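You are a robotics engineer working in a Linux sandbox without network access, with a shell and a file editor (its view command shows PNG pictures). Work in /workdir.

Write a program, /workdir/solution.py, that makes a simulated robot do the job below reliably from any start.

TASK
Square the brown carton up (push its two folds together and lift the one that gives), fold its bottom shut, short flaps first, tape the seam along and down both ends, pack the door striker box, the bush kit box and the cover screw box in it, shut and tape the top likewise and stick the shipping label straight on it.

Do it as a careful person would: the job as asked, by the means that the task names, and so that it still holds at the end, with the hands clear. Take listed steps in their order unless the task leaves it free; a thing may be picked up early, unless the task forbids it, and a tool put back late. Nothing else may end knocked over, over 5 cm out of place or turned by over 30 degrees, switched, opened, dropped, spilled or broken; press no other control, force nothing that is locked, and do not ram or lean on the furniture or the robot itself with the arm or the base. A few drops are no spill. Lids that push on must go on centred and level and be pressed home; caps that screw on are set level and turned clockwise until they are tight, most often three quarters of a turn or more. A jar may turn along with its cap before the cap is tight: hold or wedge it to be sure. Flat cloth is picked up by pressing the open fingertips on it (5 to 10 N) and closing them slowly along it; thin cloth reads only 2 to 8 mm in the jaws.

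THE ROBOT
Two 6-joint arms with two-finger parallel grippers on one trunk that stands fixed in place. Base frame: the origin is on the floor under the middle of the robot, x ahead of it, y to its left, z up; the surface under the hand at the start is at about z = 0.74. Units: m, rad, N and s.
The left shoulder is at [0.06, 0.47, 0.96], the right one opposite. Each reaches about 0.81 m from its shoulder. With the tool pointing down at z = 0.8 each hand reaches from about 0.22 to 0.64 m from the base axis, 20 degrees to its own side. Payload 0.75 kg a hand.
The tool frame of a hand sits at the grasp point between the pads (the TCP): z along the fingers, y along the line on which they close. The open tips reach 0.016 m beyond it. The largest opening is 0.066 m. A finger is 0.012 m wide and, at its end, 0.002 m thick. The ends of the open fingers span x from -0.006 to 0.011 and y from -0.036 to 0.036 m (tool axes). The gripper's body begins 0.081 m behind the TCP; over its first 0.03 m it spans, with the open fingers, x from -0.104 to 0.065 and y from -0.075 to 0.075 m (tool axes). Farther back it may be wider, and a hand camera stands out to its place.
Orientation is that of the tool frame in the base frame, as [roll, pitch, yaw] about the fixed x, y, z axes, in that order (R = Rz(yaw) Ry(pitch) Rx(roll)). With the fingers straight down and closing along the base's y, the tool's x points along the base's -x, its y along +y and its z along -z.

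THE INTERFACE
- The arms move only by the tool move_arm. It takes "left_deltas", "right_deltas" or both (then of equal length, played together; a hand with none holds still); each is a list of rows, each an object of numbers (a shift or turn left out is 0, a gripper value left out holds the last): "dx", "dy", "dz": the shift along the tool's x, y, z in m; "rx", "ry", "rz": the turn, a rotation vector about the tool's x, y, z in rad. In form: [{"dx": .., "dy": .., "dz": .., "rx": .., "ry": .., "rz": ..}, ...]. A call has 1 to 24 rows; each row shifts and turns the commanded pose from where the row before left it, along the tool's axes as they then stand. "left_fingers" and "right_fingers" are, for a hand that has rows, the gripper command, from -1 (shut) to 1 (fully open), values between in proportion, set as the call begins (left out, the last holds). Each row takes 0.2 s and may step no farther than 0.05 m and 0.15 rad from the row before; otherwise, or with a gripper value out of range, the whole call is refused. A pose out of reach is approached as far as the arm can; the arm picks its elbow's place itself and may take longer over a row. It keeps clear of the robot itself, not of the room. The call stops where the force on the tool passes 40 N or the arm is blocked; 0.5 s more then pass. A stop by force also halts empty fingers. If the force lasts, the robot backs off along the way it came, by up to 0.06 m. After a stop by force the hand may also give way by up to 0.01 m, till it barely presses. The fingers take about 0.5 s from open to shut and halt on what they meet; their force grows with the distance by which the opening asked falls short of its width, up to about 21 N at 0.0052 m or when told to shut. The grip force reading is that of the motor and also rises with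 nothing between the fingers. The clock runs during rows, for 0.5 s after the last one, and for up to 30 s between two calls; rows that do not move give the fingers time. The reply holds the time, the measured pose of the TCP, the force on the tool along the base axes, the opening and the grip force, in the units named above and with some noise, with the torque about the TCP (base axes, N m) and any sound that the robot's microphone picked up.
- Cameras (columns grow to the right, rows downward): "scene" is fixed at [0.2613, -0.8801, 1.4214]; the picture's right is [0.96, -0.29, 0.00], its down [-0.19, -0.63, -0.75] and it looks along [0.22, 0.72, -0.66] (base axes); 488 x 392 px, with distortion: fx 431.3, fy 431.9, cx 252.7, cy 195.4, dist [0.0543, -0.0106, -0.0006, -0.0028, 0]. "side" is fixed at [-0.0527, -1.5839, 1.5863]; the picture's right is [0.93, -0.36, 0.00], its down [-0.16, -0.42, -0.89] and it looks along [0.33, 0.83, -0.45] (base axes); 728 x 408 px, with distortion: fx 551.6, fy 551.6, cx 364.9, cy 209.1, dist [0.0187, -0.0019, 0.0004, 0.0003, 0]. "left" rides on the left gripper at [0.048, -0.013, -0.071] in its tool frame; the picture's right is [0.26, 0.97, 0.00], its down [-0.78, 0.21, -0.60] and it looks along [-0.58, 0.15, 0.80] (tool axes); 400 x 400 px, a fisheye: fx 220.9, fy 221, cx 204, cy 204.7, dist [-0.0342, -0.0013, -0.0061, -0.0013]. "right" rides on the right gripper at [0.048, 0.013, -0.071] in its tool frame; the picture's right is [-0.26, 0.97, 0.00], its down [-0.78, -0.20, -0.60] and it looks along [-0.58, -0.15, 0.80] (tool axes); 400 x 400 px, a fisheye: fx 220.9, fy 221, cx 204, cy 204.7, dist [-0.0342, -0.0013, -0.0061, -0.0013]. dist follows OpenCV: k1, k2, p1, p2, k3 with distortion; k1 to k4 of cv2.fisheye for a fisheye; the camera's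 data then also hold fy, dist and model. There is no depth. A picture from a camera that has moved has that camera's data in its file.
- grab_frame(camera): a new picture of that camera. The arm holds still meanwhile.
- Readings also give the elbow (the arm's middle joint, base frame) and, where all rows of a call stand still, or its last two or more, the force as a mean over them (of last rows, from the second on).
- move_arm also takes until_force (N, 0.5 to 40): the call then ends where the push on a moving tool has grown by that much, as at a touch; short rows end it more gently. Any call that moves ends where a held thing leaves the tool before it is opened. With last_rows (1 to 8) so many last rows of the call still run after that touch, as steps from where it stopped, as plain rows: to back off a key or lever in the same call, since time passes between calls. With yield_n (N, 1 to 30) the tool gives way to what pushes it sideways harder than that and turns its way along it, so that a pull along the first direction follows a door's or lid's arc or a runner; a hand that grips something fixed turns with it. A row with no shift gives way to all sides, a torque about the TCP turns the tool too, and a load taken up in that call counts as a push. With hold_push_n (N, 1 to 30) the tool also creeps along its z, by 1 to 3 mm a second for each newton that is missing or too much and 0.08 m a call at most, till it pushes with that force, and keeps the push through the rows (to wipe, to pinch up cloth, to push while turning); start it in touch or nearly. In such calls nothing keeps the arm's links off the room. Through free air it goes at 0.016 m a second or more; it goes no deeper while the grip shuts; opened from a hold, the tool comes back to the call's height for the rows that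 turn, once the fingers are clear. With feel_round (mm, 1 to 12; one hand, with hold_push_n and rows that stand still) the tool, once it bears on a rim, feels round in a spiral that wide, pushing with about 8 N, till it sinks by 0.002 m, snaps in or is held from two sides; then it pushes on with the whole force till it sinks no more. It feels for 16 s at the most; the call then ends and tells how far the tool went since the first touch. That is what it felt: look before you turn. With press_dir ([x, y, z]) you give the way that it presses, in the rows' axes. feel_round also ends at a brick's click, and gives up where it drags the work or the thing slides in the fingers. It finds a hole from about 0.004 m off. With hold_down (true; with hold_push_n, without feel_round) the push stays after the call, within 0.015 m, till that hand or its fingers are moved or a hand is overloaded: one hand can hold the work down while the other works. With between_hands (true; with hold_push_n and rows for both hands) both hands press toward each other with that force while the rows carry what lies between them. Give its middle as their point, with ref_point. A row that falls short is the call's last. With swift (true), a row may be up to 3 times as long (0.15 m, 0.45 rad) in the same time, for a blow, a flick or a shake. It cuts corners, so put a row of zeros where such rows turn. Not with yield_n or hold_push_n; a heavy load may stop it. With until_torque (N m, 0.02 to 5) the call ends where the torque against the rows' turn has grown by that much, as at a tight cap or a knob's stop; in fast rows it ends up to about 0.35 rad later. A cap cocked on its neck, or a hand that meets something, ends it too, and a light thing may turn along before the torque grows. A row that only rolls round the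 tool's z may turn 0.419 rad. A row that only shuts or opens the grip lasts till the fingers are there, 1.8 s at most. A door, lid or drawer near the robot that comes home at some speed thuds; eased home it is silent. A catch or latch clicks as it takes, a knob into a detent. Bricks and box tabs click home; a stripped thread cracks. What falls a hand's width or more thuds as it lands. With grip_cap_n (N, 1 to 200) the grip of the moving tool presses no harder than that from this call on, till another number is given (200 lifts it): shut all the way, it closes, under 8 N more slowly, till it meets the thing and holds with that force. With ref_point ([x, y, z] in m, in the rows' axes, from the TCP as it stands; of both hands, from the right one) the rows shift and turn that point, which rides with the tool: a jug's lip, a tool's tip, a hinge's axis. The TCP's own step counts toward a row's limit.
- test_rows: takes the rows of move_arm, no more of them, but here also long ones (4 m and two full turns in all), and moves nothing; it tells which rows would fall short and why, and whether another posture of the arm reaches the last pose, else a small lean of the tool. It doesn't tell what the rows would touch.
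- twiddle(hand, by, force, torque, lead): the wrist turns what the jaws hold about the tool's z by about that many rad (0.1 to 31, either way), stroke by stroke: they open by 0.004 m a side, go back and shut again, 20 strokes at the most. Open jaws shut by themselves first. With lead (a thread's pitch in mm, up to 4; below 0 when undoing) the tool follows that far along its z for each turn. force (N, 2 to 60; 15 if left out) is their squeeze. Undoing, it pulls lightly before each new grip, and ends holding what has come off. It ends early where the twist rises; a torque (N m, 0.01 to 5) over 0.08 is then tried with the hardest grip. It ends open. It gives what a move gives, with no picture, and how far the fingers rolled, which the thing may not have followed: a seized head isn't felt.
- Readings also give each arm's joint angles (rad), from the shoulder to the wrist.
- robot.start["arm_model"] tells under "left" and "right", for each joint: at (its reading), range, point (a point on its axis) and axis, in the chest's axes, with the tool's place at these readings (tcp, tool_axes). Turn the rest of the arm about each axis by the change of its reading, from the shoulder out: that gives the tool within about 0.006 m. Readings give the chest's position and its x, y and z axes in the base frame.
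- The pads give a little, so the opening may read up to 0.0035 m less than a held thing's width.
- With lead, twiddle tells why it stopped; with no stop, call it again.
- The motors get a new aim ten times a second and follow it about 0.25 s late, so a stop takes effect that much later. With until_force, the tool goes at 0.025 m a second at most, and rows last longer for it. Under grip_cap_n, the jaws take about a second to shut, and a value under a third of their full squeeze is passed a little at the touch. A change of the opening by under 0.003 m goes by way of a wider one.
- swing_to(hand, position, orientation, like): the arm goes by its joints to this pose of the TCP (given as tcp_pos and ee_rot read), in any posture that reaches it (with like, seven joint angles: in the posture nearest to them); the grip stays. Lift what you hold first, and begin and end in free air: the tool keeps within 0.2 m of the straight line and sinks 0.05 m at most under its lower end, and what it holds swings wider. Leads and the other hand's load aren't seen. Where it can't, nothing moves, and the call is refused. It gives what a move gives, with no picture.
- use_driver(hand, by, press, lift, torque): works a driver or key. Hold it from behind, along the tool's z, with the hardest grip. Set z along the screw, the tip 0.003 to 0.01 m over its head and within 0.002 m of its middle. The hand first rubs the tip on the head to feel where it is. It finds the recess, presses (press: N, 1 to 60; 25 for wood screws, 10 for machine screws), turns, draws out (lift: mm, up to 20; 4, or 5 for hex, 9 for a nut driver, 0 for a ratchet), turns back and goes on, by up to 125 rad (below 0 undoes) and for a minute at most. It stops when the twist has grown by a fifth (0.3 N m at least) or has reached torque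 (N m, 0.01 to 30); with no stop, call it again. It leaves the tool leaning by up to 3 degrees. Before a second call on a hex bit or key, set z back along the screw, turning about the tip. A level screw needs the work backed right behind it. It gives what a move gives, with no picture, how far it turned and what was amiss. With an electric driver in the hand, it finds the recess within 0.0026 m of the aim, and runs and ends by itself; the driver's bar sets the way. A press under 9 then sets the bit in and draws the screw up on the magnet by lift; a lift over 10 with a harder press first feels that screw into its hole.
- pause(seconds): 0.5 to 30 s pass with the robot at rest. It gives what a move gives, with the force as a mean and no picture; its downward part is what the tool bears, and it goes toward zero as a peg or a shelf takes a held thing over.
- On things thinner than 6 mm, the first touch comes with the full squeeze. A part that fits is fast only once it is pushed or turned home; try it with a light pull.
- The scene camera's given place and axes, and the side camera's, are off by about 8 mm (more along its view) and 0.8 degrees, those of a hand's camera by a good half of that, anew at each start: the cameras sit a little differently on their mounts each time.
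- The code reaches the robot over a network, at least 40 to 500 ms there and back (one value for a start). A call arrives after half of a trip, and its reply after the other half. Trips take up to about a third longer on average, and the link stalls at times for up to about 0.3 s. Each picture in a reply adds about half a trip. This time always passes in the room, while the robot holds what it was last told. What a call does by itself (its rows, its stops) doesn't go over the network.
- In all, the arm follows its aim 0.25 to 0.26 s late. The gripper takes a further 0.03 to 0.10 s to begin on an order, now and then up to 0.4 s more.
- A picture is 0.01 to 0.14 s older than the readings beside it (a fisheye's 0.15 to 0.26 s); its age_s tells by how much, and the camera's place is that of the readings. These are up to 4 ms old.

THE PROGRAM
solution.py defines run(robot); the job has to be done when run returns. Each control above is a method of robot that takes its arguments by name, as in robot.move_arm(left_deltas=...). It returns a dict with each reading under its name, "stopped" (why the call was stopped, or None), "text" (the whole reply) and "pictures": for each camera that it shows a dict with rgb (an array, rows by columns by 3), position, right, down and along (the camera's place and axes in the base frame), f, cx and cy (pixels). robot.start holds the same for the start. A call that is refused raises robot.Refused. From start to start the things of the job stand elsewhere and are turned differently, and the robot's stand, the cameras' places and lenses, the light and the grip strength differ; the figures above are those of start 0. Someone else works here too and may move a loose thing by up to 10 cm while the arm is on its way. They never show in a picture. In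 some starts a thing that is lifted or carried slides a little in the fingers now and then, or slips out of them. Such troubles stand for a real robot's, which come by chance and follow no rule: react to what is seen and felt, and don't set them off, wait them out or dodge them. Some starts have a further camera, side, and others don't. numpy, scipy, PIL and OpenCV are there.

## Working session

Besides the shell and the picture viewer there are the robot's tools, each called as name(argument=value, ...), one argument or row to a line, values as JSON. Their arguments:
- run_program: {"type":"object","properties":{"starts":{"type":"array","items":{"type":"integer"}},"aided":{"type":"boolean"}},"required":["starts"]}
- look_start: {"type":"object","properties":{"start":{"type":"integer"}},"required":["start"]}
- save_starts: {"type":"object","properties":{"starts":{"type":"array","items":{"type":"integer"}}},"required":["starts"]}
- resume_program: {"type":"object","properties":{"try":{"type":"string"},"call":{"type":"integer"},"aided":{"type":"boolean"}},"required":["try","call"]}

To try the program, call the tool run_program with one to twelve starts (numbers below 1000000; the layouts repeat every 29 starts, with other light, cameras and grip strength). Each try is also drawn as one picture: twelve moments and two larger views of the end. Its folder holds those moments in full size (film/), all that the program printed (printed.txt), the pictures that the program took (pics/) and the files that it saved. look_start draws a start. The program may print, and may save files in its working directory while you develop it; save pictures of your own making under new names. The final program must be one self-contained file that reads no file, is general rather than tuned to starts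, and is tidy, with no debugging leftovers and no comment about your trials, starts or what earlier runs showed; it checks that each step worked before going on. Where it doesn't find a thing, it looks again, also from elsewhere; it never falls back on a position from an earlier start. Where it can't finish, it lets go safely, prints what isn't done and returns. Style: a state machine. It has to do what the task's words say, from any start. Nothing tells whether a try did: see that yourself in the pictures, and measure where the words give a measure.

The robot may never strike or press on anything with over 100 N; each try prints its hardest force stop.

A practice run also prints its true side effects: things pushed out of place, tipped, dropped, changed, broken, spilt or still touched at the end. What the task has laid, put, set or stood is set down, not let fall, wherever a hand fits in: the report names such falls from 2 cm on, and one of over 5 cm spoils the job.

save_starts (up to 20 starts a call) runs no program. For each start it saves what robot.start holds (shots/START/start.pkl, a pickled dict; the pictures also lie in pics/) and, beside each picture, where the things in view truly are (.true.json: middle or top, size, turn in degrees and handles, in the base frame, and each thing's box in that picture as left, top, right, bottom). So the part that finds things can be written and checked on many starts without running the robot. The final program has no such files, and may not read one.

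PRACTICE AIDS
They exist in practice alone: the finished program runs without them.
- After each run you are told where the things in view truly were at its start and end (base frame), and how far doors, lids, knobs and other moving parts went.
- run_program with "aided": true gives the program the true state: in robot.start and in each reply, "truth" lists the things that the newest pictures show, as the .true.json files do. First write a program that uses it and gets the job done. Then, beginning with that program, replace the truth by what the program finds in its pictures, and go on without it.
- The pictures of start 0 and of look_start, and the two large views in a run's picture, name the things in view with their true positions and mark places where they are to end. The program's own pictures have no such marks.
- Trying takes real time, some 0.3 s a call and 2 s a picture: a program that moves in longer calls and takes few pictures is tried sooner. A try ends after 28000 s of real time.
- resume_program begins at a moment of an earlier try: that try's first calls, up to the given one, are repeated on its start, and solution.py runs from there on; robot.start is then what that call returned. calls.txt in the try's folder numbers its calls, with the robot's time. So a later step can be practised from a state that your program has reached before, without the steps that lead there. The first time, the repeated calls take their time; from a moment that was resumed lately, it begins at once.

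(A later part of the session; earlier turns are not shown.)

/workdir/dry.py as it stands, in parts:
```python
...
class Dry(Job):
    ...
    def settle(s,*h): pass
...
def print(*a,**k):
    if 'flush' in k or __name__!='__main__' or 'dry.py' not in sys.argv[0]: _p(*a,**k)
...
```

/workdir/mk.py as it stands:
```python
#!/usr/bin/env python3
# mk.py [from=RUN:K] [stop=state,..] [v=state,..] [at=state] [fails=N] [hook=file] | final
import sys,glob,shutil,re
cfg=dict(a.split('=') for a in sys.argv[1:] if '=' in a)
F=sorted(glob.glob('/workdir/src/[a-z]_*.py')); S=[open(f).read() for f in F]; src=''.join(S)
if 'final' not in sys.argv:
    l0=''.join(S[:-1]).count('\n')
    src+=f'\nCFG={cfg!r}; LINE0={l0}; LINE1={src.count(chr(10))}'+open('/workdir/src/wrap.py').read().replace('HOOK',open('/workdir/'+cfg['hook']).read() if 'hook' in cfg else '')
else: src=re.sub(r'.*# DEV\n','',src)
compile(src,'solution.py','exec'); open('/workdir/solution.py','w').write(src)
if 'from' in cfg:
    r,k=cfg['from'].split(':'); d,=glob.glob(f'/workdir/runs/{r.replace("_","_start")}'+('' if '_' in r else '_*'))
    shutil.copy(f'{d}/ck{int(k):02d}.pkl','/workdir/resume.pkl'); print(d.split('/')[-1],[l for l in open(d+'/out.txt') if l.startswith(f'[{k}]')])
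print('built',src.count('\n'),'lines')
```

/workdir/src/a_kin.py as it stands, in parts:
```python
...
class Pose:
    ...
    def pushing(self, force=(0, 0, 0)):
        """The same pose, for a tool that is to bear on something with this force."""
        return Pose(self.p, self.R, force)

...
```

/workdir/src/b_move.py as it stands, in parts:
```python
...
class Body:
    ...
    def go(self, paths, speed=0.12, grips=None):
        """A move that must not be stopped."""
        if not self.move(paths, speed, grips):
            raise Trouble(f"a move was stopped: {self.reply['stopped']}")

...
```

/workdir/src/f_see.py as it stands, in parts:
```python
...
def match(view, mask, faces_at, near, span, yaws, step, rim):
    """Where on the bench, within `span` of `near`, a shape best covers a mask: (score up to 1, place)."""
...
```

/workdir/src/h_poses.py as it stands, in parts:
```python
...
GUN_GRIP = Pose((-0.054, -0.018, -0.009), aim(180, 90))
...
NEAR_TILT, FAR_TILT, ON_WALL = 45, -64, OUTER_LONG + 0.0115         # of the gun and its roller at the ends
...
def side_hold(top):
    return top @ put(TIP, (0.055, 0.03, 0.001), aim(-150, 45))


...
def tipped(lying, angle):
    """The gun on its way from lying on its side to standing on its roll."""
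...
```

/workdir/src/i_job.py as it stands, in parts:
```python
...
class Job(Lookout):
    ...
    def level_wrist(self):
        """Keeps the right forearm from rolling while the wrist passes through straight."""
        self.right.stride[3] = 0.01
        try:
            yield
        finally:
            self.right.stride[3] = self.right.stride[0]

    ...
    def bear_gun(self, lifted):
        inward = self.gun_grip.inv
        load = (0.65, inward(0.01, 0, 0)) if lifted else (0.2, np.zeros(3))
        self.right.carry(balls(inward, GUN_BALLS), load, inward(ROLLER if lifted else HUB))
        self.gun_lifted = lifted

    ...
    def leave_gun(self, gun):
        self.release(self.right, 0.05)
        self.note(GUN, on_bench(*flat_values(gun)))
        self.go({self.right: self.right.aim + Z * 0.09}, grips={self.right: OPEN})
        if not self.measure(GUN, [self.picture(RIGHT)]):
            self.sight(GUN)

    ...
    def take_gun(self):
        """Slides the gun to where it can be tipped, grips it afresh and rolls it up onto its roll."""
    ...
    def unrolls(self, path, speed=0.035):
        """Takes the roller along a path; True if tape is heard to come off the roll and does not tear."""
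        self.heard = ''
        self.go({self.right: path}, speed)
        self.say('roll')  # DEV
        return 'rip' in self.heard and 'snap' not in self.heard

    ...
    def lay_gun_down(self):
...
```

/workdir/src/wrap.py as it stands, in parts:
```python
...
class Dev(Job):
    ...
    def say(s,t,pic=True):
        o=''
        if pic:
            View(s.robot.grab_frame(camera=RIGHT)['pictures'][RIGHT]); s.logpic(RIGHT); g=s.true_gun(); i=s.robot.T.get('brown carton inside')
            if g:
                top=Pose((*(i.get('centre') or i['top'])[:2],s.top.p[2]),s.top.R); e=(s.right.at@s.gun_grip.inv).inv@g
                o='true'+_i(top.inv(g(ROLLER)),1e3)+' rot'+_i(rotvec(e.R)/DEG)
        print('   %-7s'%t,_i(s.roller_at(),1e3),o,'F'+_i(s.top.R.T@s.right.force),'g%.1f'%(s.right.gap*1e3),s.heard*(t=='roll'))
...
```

View /workdir/v/m.png

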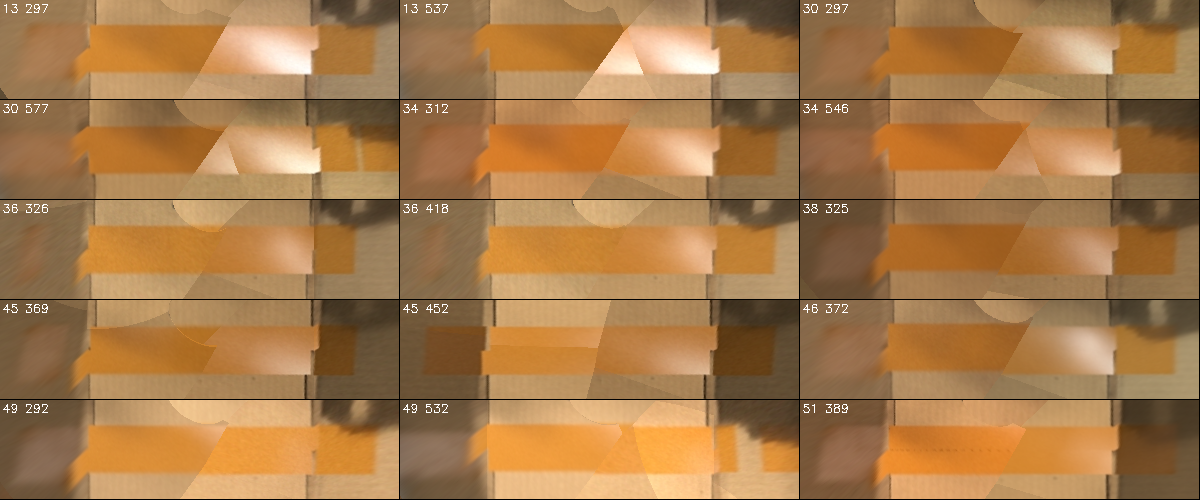

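```bash
cd /workdir; for s in 13 36 38 45 49 51; do grep contrast runs/083_start$s/out.txt | awk -v s=$s '{m=99;for(i=2;i<=22;i++)if($i<m)m=$i; print s,"top min",m,"near",$23,$24,$25,"far",$26,$27,$28}'; done
cat > tlog.py <<'E'
#!/usr/bin/env python3
# tlog.py RUN_start : one compact line per taping attempt (true roller x,y,z; in-hand rot; gap)
import sys,re
for a in sys.argv[1:]:
    o=[]
    for l in open('/workdir/runs/%s/out.txt'%a.replace('_','_start')):
        m=re.match(r'   (\w+) +\((.*?)\) (?:true\((.*?)\) rot\((.*?)\))? F\(.*\) g([\d.]+) *(.*)',l)
        if m:
            t,b,tr,r,g,h=m.groups()
            if t=='grasp': o.append('\n%s g%s'%(a[4:],g)); continue
            o.append('%s[%s|%s|%s]%s'%({'roll':''}.get(t,t),tr or '~'+b,r or '',g,'r'*h.count('rip')+'S'*h.count('snap')))
        elif re.match(r'\w*(tape|gun)\w*: ',l): o.append('!!'+l.split(':')[0])
        elif re.match(r'\[\d+\] (turn_over|put_gun)',l): o.append('OK')
    print(' '.join(o)[1:])
E
chmod +x tlog.py; ./tlog.py 083_13 083_36 083_38 083_44 083_46
```

```text
13 top min 22 near 39 39 39 far 54 49 46
13 top min 17 near 38 36 35 far 48 49 44
36 top min 30 near 5 0 3 far 59 55 53
36 top min 31 near nan nan nan far 64 60 56
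36 top min 22 near 21 14 11 far 53 52 48
38 top min 39 near 39 38 39 far 62 58 56
38 top min 56 near 41 39 39 far 56 13 1
38 top min 56 near 40 40 39 far 52 50 48
45 top min 46 near 6 16 19 far 59 58 54
45 top min 46 near 51 50 49 far 60 58 57
45 top min 32 near 16 12 12 far 63 61 55
49 top min 57 near 27 7 7 far 64 63 61
49 top min 44 near 3 5 3 far 57 10 2
49 top min 46 near 3 4 3 far 59 15 2
49 top min 47 near 6 4 3 far 57 12 3
49 top min 47 near 8 3 4 far 57 9 2
51 top min 48 near 20 16 16 far 46 38 29
51 top min 31 near 9 0 1 far 34 11 1
51 top min 36 near 7 1 2 far 32 10 1
51 top min 35 near 21 15 14 far 30 28 25
13 g21.8 up[2,-195,-41|1,-1,0|21.8] [3,-129,-38|1,-1,0|21.8] [3,-129,-40|1,-1,1|21.8] [2,-130,-41|-1,-1,1|21.8]r [1,-130,-6|-1,-1,2|21.8]r land[0,-92,13|3,-1,0|21.8] [-2,-1,12|-1,-2,0|21.8]rrr [-2,105,11|2,-2,0|21.8]rrr round[4,129,-7|0,0,0|21.8] [2,124,-52|2,-2,-3|21.8]rr OK 
13 g21.8 up[0,-193,-42|0,0,1|21.8] [5,-128,-45|-1,0,1|21.8]r [2,-129,-8|-1,0,2|21.8]r land[-4,-95,12|1,-2,1|21.8] [0,-5,11|1,-1,1|21.8]rrr [0,98,11|1,-1,1|21.8]rrr round[4,127,-5|0,0,1|21.8] [1,124,-51|1,-2,-2|21.8]rr OK
36 g21.9 up[1,-189,-42|2,0,0|21.6] [11,-128,-44|2,1,0|21.9]r [9,-128,-17|1,1,4|22.5] land[9,-92,12|1,0,0|21.9] [9,-2,12|2,0,0|21.9]rr [11,102,12|5,0,0|21.9]rrr round[4,129,-13|3,0,0|21.9] [9,123,-52|3,0,-4|22.5] round[8,130,-2|5,0,0|22.5] [16,124,-64|7,-1,-8|24.6]r !!check_tape 
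36 g21.6 up[-1,-190,-43|1,0,0|21.6] [9,-127,-45|1,0,1|21.9] [9,-127,-46|1,0,1|21.9] [9,-128,-47|1,0,2|21.9]r [8,-128,-20|1,0,5|22.5] land[12,-94,12|6,0,0|21.9] [11,-3,12|5,0,0|21.9]rrr [11,101,12|5,0,0|21.9]rrr round[6,129,-14|4,0,0|21.6] [12,125,-54|4,0,-5|22.8] round[11,127,-2|8,1,0|22.8] [9,126,-48|9,-3,-2|23.4]r OK 
36 g21.9 up[0,-194,-42|2,0,0|21.6] [11,-128,-44|2,1,1|21.9] [12,-127,-43|2,0,1|21.9] [12,-127,-46|1,0,2|22.2]r [5,-127,-14|0,-1,4|22.2] land[13,-89,11|5,0,0|21.9] [9,2,11|2,0,1|21.9]rrrS !!tape_seam 
36 g20.1 up[6,-198,-40|3,1,0|20.1] [7,-129,-38|2,0,0|20.1] [8,-128,-37|2,0,0|20.1] [10,-129,-39|2,1,1|20.1]r [11,-128,-4|2,1,2|20.4] land[-1,-93,12|2,-2,0|19.8] [4,-1,11|4,-1,0|19.8]rr [-2,102,12|0,-2,-1|19.8]rrr round[6,129,-9|2,0,0|19.8] [-3,124,-53|7,-5,-3|20.4]rr OK
38 g21.8 up[10,-205,-39|0,0,1|21.8] [6,-129,-38|-1,-1,0|21.8] [8,-128,-38|-1,0,0|21.8] [8,-128,-38|-1,0,0|21.8] [9,-129,-39|0,0,1|21.8] [6,-129,-41|-1,0,1|21.8]r [4,-130,-5|0,0,4|22.1]r land[1,-93,15|-2,-1,1|21.8] [1,5,13|1,-1,1|21.8]S !!tape_seam 
38 g21.8 up[2,-195,-39|2,0,0|21.8] [-1,-129,-39|1,-1,1|21.8] [-1,-129,-40|2,0,1|21.8] [-2,-127,-38|1,-1,1|21.8] [-1,-128,-39|1,-1,1|21.8]r [-4,-129,-7|1,0,3|22.1]r land[0,-93,12|4,0,0|21.8] [-1,-4,12|1,-1,0|21.8]rrr [0,100,12|3,-1,0|21.8]rrr round[1,130,-4|5,-2,0|21.8] [3,124,-47|4,-2,-2|21.8]rr OK 
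38 g21.8 up[-3,-193,-40|0,0,1|21.8] [-3,-128,-39|0,0,1|21.8] [-3,-129,-40|0,0,1|21.8] [-3,-128,-40|0,0,2|21.8]r [-9,-128,-6|-1,-2,3|22.1]r land[-8,-95,12|2,-1,1|21.8] [-4,-6,12|1,-1,1|21.8]rrr [-5,99,11|0,-1,1|21.8]rrr round[-5,130,-5|3,-2,0|21.8] [-20,125,-53|8,-11,-4|22.4]r !!check_tape 
38 g19.7 up[-2,-192,-37|-1,0,0|19.7] [-6,-131,-36|-1,0,1|19.7] [-8,-130,-36|-1,-1,0|19.7]r [-9,-125,5|-2,-1,2|20.1]r land[-16,-97,13|-3,-1,1|19.7] [-10,-5,12|1,-1,0|19.7]rrr [-13,98,12|-1,-1,0|19.7]rrr round[-16,133,-9|-4,-3,-2|19.4] [-17,123,-53|-3,-6,-4|20.1]rr OK
44 g21.7 up[0,-195,-39|1,0,1|21.7] [-3,-129,-41|0,-1,1|21.7] [-2,-128,-42|0,0,1|21.7] [-2,-129,-43|0,0,1|21.7] [-7,-129,-46|-1,-1,3|22.0]r [-10,-129,-12|-1,-2,5|22.4] land[-6,-97,13|2,-2,1|21.7] [-6,-8,12|1,-2,0|21.7]rrrS !!tape_seam 
44 g19.9 up[22,-197,-40|10,0,1|20.6] [5,-129,-38|10,0,0|20.6] [5,-130,-38|10,0,1|20.6] [3,-129,-45|8,0,3|20.6] [0,-128,-47|7,0,3|20.6]r [-2,-128,-8|7,-1,3|20.6] land[-1,-99,13|5,-1,0|19.6] [-1,-8,12|4,-1,0|19.6]rrrS !!tape_seam 
44 g21.7 up[-2,-198,-39|1,1,1|21.7] [3,-128,-40|0,1,0|21.7] [3,-129,-42|1,1,1|21.7] [3,-130,-44|1,1,2|21.7] [1,-129,-47|0,1,3|22.0]r [1,-129,-12|1,0,5|22.4] land[-3,-95,13|4,-1,0|21.7] [-2,-4,13|2,-2,0|21.7]rrrS !!tape_seam 
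44 g21.7 up[152,-381,-50|-1,21,1|21.7] [179,-335,-16|-2,20,1|21.7] [180,-334,-12|-2,21,1|21.7] [184,-329,-7|-1,21,1|21.7] [183,-325,-5|-1,20,1|21.7] [187,-323,-2|-2,21,1|21.7] !!tape_near_end !!lay_gun_down 
44 g21.7 up[-5,-193,-42|2,1,-1|21.7] [0,-128,-41|1,1,0|21.7] [0,-128,-38|1,1,0|21.7] [-3,-127,-37|1,1,-1|21.7] [-2,-128,-37|1,1,0|21.7]r [-9,-128,1|0,1,0|21.7] land[-10,-118,9|5,-1,0|21.7] [-7,-128,-8|2,1,0|21.7] !!tape_seam
46 g21.7 up[8,-192,-36|-1,0,-1|21.7] [2,-127,-39|-2,0,0|21.7] [2,-126,-38|-1,-1,0|21.7] [2,-127,-39|-2,-1,1|21.7]r [4,-127,-4|-1,0,2|21.9] land[-5,-90,13|0,-2,0|21.7] [0,2,12|2,-1,0|21.7]rrS !!tape_seam 
46 g19.9 up[5,-192,-38|0,0,0|19.9] [7,-127,-40|0,0,0|19.9] [6,-127,-39|0,0,0|19.9] [7,-126,-39|0,0,0|19.9]r [4,-127,-4|-1,0,1|20.3]r land[2,-88,13|0,-1,0|19.9] [2,4,13|2,-1,0|19.9]rr [1,114,10|3,-1,0|19.9]rrr round[-1,131,-10|1,-1,0|19.9] [1,126,-55|3,-1,-3|20.3]rr OK 
46 g19.9 up[4,-190,-39|0,0,0|19.9] [7,-127,-42|0,0,0|19.9] [7,-128,-44|0,0,1|19.9]r [3,-126,-9|-2,0,2|20.3]r land[0,-83,12|0,-1,0|19.8] [3,6,11|2,-1,0|19.8]rrr [-7,118,6|0,-1,0|19.8]rrr round[0,132,-15|-1,0,0|19.8] [4,125,-47|0,-1,-2|20.1]rr OK
```

```bash
cd /workdir && export OMP_NUM_THREADS=1 OPENBLAS_NUM_THREADS=1; ./tlog.py 083_49 083_51 | sed -E 's/up\[[^]]*\] //; s/land.*round/../'; grep -A9 'tape_far_end' runs/083_start49/out.txt | sed -n 12,20p | cut -c1-120; grep -m3 'grip_force: 1\|grip_force: 2' runs/083_start49/calls.txt | cut -c1-200; head -c 400 runs/083_start49/calls.txt; ./pv.py 083_49 5 0.75 532-545
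```

```text
49 g21.7 [0,-128,-44|1,0,2|21.7] [0,-129,-46|1,0,2|21.7] [0,-129,-47|1,0,2|21.7]r [-3,-128,-13|1,0,4|22.0] ..[3,129,-5|3,-1,1|21.7] [6,122,-46|3,-2,-1|21.7]rr OK 
49 g21.7 [4,-130,-48|3,1,2|21.7] [5,-129,-47|3,0,2|21.7] [6,-130,-48|3,0,2|21.7]r [2,-129,-11|1,0,3|21.7]r ..[3,128,-10|3,-1,1|21.7] [-15,126,-56|8,-9,-3|22.0]r !!check_tape 
49 g21.7 [12,-130,-47|3,2,2|21.7]r [9,-129,-12|1,1,3|21.7]r ..[4,129,-12|2,-1,1|21.7] [-16,128,-50|7,-11,-4|22.0]r !!check_tape 
49 g21.7 [2,-129,-46|3,0,1|21.7] [2,-129,-46|2,0,1|21.7] [3,-130,-48|3,0,2|21.7]r [-5,-128,-14|1,-2,4|22.0]r ..[2,126,-14|2,-1,0|21.7] [-16,126,-48|8,-11,-3|22.0]r !!check_tape 
49 g21.7 [12,-129,-44|4,1,0|21.7] [12,-130,-46|4,0,1|21.7] [13,-129,-47|4,1,1|21.7] [11,-130,-50|4,1,2|21.7]r [10,-129,-13|3,0,3|22.0]r ..[3,128,-15|2,-1,0|21.7] [-17,127,-48|9,-12,-4|22.0]r !!check_tape 
49 g21.7 [5,-129,-48|3,0,2|21.7] [6,-128,-47|3,0,1|21.7] [7,-129,-48|3,1,2|21.7] [5,-129,-50|2,0,2|21.7]r [-3,-128,-20|1,-1,5|22.3]r ..[5,124,-14|2,-1,1|21.7] [-12,126,-51|7,-10,-4|22.3]rr
51 g21.8 [9,-129,-41|4,1,0|20.8]r [9,-123,5|1,1,1|21.1]r ..[2,133,-11|3,-2,-1|20.5] [3,126,-53|5,-4,-4|21.1]rr OK 
51 g21.8 [7,-129,-47|5,0,1|21.8] [7,-127,-45|3,0,1|21.8] [5,-128,-47|3,0,2|21.8]r [3,-128,-15|3,-1,4|22.4] ..[6,126,-6|4,-1,0|23.7] [12,118,4|2,-3,8|21.8]r !!cut_tape !!check_tape 
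51 g21.8 [12,-128,-43|3,1,1|21.8] [12,-129,-45|3,1,1|21.8] [11,-129,-46|3,1,2|21.8]r [1,-128,-13|1,-1,5|22.4] ..[12,130,-8|4,0,0|21.8] [2,127,-66|7,-6,-7|23.4]r !!check_tape 
51 g21.8 [6,-129,-43|3,0,1|21.8]r [-6,-128,-24|0,-2,8|23.4]rrSS ..[11,126,-8|4,-1,0|21.8] [2,127,-57|8,-6,-7|23.0]r OK
[28] tape_far_end #506 t878 r1314
   in hand 0.58 [ 1.  -0.3 -1.   0.3 -0.   1.2]
   round   (0,128,-12) true(3,128,-10) rot(3,-1,1) F(2,3,-3) g21.7 
   roll    (4,114,-47) true(-15,126,-56) rot(8,-9,-3) F(-4,-4,0) g22.0  rip
[29] cut_tape #516 t892 r1345
  #517 L639 r(281,111,975)e(4,-3,-9)F(-1,10,-8)g22.0 heard: snap
[30] lay_gun_down #517 t895 r1351
   in hand 0.93 [ 1.6 -0.6 -0.6  0.6  1.5  0.5]
  #527 measure tape gun True (561,-548) 78 err (10,6)0.2
1 0.8 s move_arm
2 2.9 s move_arm
3 8.4 s move_arm
4 8.6 s grab_frame
5 11.7 s move_arm
6 12.9 s pause
7 13.1 s grab_frame
8 17.1 s move_arm
9 18.3 s pause
10 18.4 s grab_frame
11 21.9 s swing_to
12 23.1 s pause
13 23.3 s grab_frame
14 27.1 s move_arm
15 28.3 s pause
16 28.4 s grab_frame
17 32.3 s swing_to
18 33.3 s swing_to
19 34.5 s pause
20 34.7 s grab_frame
21 38.5 s swing_to
22 39.8 s pause
2
```

View /workdir/v/m.png

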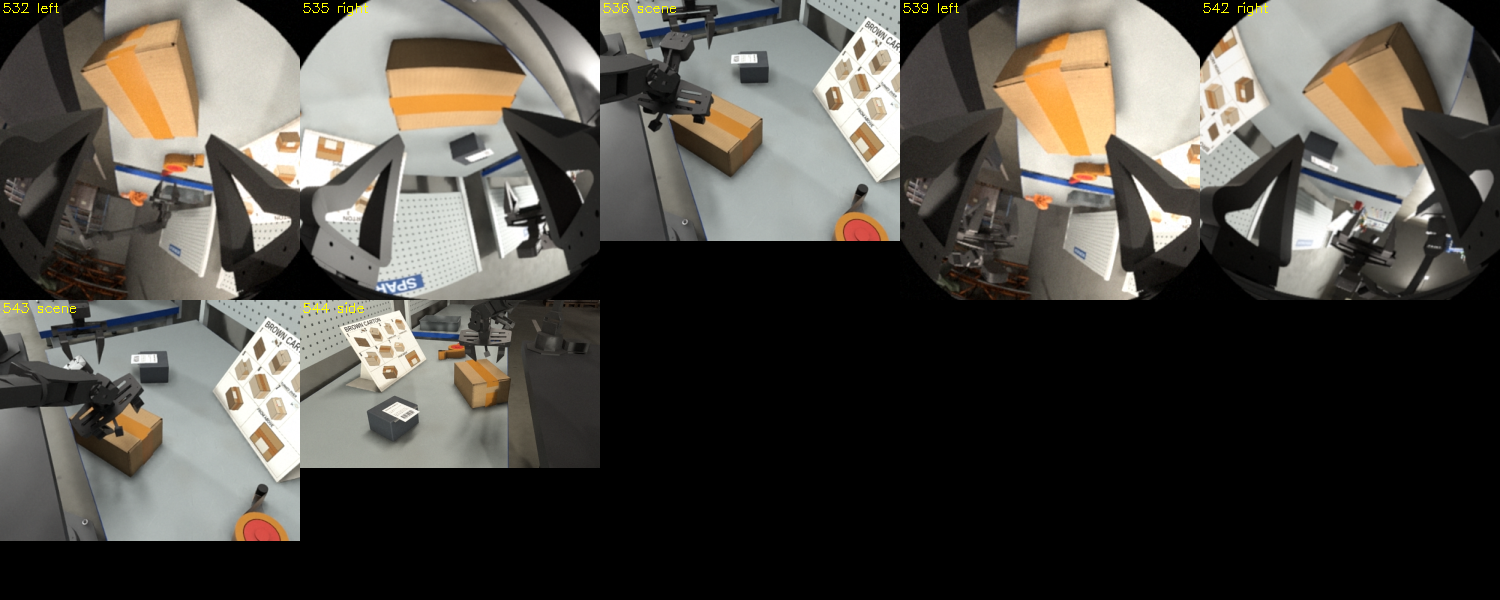

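```bash
cd /workdir && export OMP_NUM_THREADS=1 OPENBLAS_NUM_THREADS=1
cat runs/083_*/out.txt | grep 'in hand' | awk '{printf "%d\n",$3*10}' | sort -n | uniq -c | tr '\n' ' '; echo; grep 'in hand' runs/083_start44/out.txt | sed -n 11,17p
cat > hook.py <<'E'
    def again(s,x,z):
        r=s.right
        if s.gun_lifted: s.lay_gun_down()
        else: s.leave_gun(s.tipping_place)
        GUN_GRIP.p[[0,2]]=x,z; print('GRIP',x,z); s.take_gun()
    def exp(s):
        r,l,R,w=s.right,s.left,s.roller,ON_WALL; lying,grip=s.tipping_place,s.gun_grip
        s.go({r: [tipped(lying, 90) @ grip + Z * 0.03, tipped(lying, 90) @ grip]}, 0.08); s.bear_gun(False)
        with s.level_wrist(): s.go({r: [tipped(lying, a) @ grip for a in range(80, -1, -10)]}, 0.08)
        s.go({l:side_hold(s.top).pushing(-14*Z)},.05)
        for x,z in ((-.045,-.002),(-.045,.004),(-.045,-.007)):
            s.again(x,z)
            for t0,t1 in ((62,75),(82,88)):
                print('near',t0,t1); s.go({r:[R(-.16,-.037,t0),R(-w-.004,-.037,t0)]},.07); s.settle(r)
                for f in (2,4,6,8,10):
                    s.heard=''; s.go({r:R(-w,-.037,t0,Y*f)})
                    if 'rip' in s.heard: break
                s.say('f%d'%f); s.unrolls([R(-w,-.037,t0,Y*10),R(-w,-.002,t1,Y*10)])
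                s.go({r:[R(-.15,0,60),R(-.2,.08,45),R(-.19,0,50)]},.12)
            s.go({r:[R(-.15,.06,20),R(.1,.06,-10)]})
            for t,f in ((-64,8.5),(-74,10)):
                print('far',t,f); s.go({r:[R(.12,.04,t),R(w+.005,.026,t),R(w+.005,-.007,t)]},.08); s.settle(r)
                for k in (2,4,6,8,10):
                    s.heard=''; s.go({r:R(w,-.007,t,-Y*k)})
                    if 'rip' in s.heard: break
                s.say('f%d'%k); s.unrolls([R(w,-.007,t,-Y*f),R(w,-.047,t,-Y*f)])
                s.go({r:[R(.15,-.04,-50),R(.16,.07,-15),R(.1,.07,-10)]},.12)
E
./mk.py from=077_36:15 at=exp hook=hook.py skip=2
```

```text
      5 5       7 6      25 7      57 8      71 9       5 10 
   in hand 0.82 [ 1.4 -0.7 -1.1 -1.6  3.6  0.9]
   in hand 0.96 [ 1.1 -0.2 -1.7  0.3  2.   0.9]
   in hand 0.88 [-1.8  0.2 -1.   0.3  1.5  0.7]
   in hand 0.59 [ 2.1 -0.8  0.2  1.7  1.4  0. ]
   in hand 0.65 [ 1.5 -0.5  0.8  1.   2.9  0.1]
   in hand 0.62 [ 0.3 -3.4  0.   0.3  0.   2.5]
   in hand 0.87 [ 1.1  0.1  2.  -0.6  0.2 -0.4]
077_start36 ['[15] put_gun_back #275 t476 r543\n']
built 2428 lines
```

```bash
cd /workdir && wc -l src/*.py && cat hook.py
```

```text
   249 src/a_kin.py
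   127 src/b_move.py
    34 src/base0.py
    49 src/bot0.py
    72 src/c_cam.py
    35 src/cam0.py
    12 src/crop.py
   190 src/d_room.py
    85 src/e_shapes.py
   301 src/f_see.py
    32 src/fitcal.py
   177 src/g_look.py
   219 src/h_poses.py
   875 src/i_job.py
    52 src/kin.py
    58 src/lab.py
    87 src/lib0.py
    15 src/mont.py
    19 src/plan_view.py
    24 src/plotlay.py
    63 src/pnp.py
    11 src/why.py
   105 src/wrap.py
  2891 total
    def again(s,x,z):
        r=s.right
        if s.gun_lifted: s.lay_gun_down()
        else: s.leave_gun(s.tipping_place)
        GUN_GRIP.p[[0,2]]=x,z; print('GRIP',x,z); s.take_gun()
    def exp(s):
        r,l,R,w=s.right,s.left,s.roller,ON_WALL; lying,grip=s.tipping_place,s.gun_grip
        s.go({r: [tipped(lying, 90) @ grip + Z * 0.03, tipped(lying, 90) @ grip]}, 0.08); s.bear_gun(False)
        with s.level_wrist(): s.go({r: [tipped(lying, a) @ grip for a in range(80, -1, -10)]}, 0.08)
        s.go({l:side_hold(s.top).pushing(-14*Z)},.05)
        for x,z in ((-.045,-.002),(-.045,.004),(-.045,-.007)):
            s.again(x,z)
            for t0,t1 in ((62,75),(82,88)):
                print('near',t0,t1); s.go({r:[R(-.16,-.037,t0),R(-w-.004,-.037,t0)]},.07); s.settle(r)
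                for f in (2,4,6,8,10):
                    s.heard=''; s.go({r:R(-w,-.037,t0,Y*f)})
                    if 'rip' in s.heard: break
                s.say('f%d'%f); s.unrolls([R(-w,-.037,t0,Y*10),R(-w,-.002,t1,Y*10)])
                s.go({r:[R(-.15,0,60),R(-.2,.08,45),R(-.19,0,50)]},.12)
            s.go({r:[R(-.15,.06,20),R(.1,.06,-10)]})
            for t,f in ((-64,8.5),(-74,10)):
                print('far',t,f); s.go({r:[R(.12,.04,t),R(w+.005,.026,t),R(w+.005,-.007,t)]},.08); s.settle(r)
                for k in (2,4,6,8,10):
                    s.heard=''; s.go({r:R(w,-.007,t,-Y*k)})
                    if 'rip' in s.heard: break
                s.say('f%d'%k); s.unrolls([R(w,-.007,t,-Y*f),R(w,-.047,t,-Y*f)])
                s.go({r:[R(.15,-.04,-50),R(.16,.07,-15),R(.1,.07,-10)]},.12)
```

run_program(
  starts=[0],
  aided=true,
)

```text
start 0: the program ran to its end; ended at 5 s after 8 calls; force stops 0; side effects: none; picture: runs/084_start0/film.png
truly, at the start (base frame, m): brown carton middle [0.421, -0.168, 0.742], turned -70.0 degrees; door striker box middle [0.302, 0.037, 0.761], turned -89.0 degrees; brown carton inside top [0.379, -0.183, 0.818], turned -70.0 degrees; bush kit box middle [0.442, 0.157, 0.758], turned 55.0 degrees; cover screw box middle [0.448, 0.008, 0.755], turned 100.0 degrees; shipping label middle [0.594, -0.036, 0.815], turned -75.0 degrees; brown carton back bottom flap middle [0.387, -0.339, 0.751], turned to 0.0 degrees (shut 90.0, open 0.0); brown carton right bottom flap middle [0.402, -0.371, 0.744], turned to -0.0 degrees (shut 90.0, open 0.0); brown carton back wall middle [0.471, -0.31, 0.751], turned to 178.0 degrees (shut 90.0, open 0.0); brown carton right wall middle [0.483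, -0.343, 0.744], turned to 2.0 degrees (shut 90.0, open 0.0); brown carton back top flap middle [0.555, -0.28, 0.751], turned to 0.0 degrees (shut 90.0, open 0.0); brown carton right top flap middle [0.563, -0.314, 0.744], turned to -0.0 degrees (shut 90.0, open 0.0); brown carton front bottom flap middle [0.337, -0.198, 0.742], turned to 0.0 degrees (shut 90.0, open 0.0); brown carton left bottom flap middle [0.329, -0.164, 0.748], turned to 0.0 degrees (shut 90.0, open 0.0); brown carton left wall middle [0.409, -0.135, 0.748], turned to 2.0 degrees (shut 90.0, open 0.0); brown carton front top flap middle [0.504, -0.139, 0.742], turned to 0.0 degrees (shut 90.0, open 0.0)
truly, at the end (base frame, m): brown carton middle [0.421, -0.168, 0.742], turned -70.0 degrees; door striker box middle [0.302, 0.037, 0.761], turned -89.0 degrees; brown carton inside top [0.379, -0.183, 0.818], turned -70.0 degrees; bush kit box middle [0.442, 0.157, 0.758], turned 55.0 degrees; cover screw box middle [0.448, 0.008, 0.755], turned 100.0 degrees; shipping label middle [0.594, -0.036, 0.815], turned -75.0 degrees; brown carton back bottom flap middle [0.387, -0.339, 0.751], turned to 0.0 degrees (shut 90.0, open 0.0); brown carton right bottom flap middle [0.402, -0.371, 0.744], turned to -0.0 degrees (shut 90.0, open 0.0); brown carton back wall middle [0.471, -0.31, 0.751], turned to 178.0 degrees (shut 90.0, open 0.0); brown carton right wall middle [0.483, -0.343, 0.744], turned to 2.0 degrees (shut 90.0, open 0.0); brown carton back top flap middle [0.555, -0.28, 0.751], turned to 0.0 degrees (shut 90.0, open 0.0); brown carton right top flap middle [0.563, -0.314, 0.744], turned to -0.0 degrees (shut 90.0, open 0.0); brown carton front bottom flap middle [0.337, -0.198, 0.742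], turned to 0.0 degrees (shut 90.0, open 0.0); brown carton left bottom flap middle [0.329, -0.164, 0.748], turned to 0.0 degrees (shut 90.0, open 0.0); brown carton left wall middle [0.409, -0.135, 0.748], turned to 2.0 degrees (shut 90.0, open 0.0); brown carton front top flap middle [0.504, -0.139, 0.742], turned to 0.0 degrees (shut 90.0, open 0.0)
truly, parts that move: brown carton back bottom flap turns from 90 (shut) to 0 (open) degrees: 0 at the start, 0 to 0 on the way, 0 at the end; brown carton right bottom flap turns from 90 (shut) to 0 (open) degrees: -0 at the start, -0 to -0 on the way, -0 at the end; brown carton back wall turns from 90 (shut) to 0 (open) degrees: 178 at the start, 178 to 178 on the way, 178 at the end; brown carton right wall turns from 90 (shut) to 0 (open) degrees: 2 at the start, 2 to 2 on the way, 2 at the end; brown carton back top flap turns from 90 (shut) to 0 (open) degrees: 0 at the start, 0 to 0 on the way, 0 at the end; brown carton right top flap turns from 90 (shut) to 0 (open) degrees: -0 at the start, -0 to -0 on the way, -0 at the end; brown carton front bottom flap turns from 90 (shut) to 0 (open) degrees: 0 at the start, 0 to 0 on the way, 0 at the end; brown carton left bottom flap turns from 90 (shut) to 0 (open) degrees: 0 at the start, 0 to 0 on the way, 0 at the end
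```

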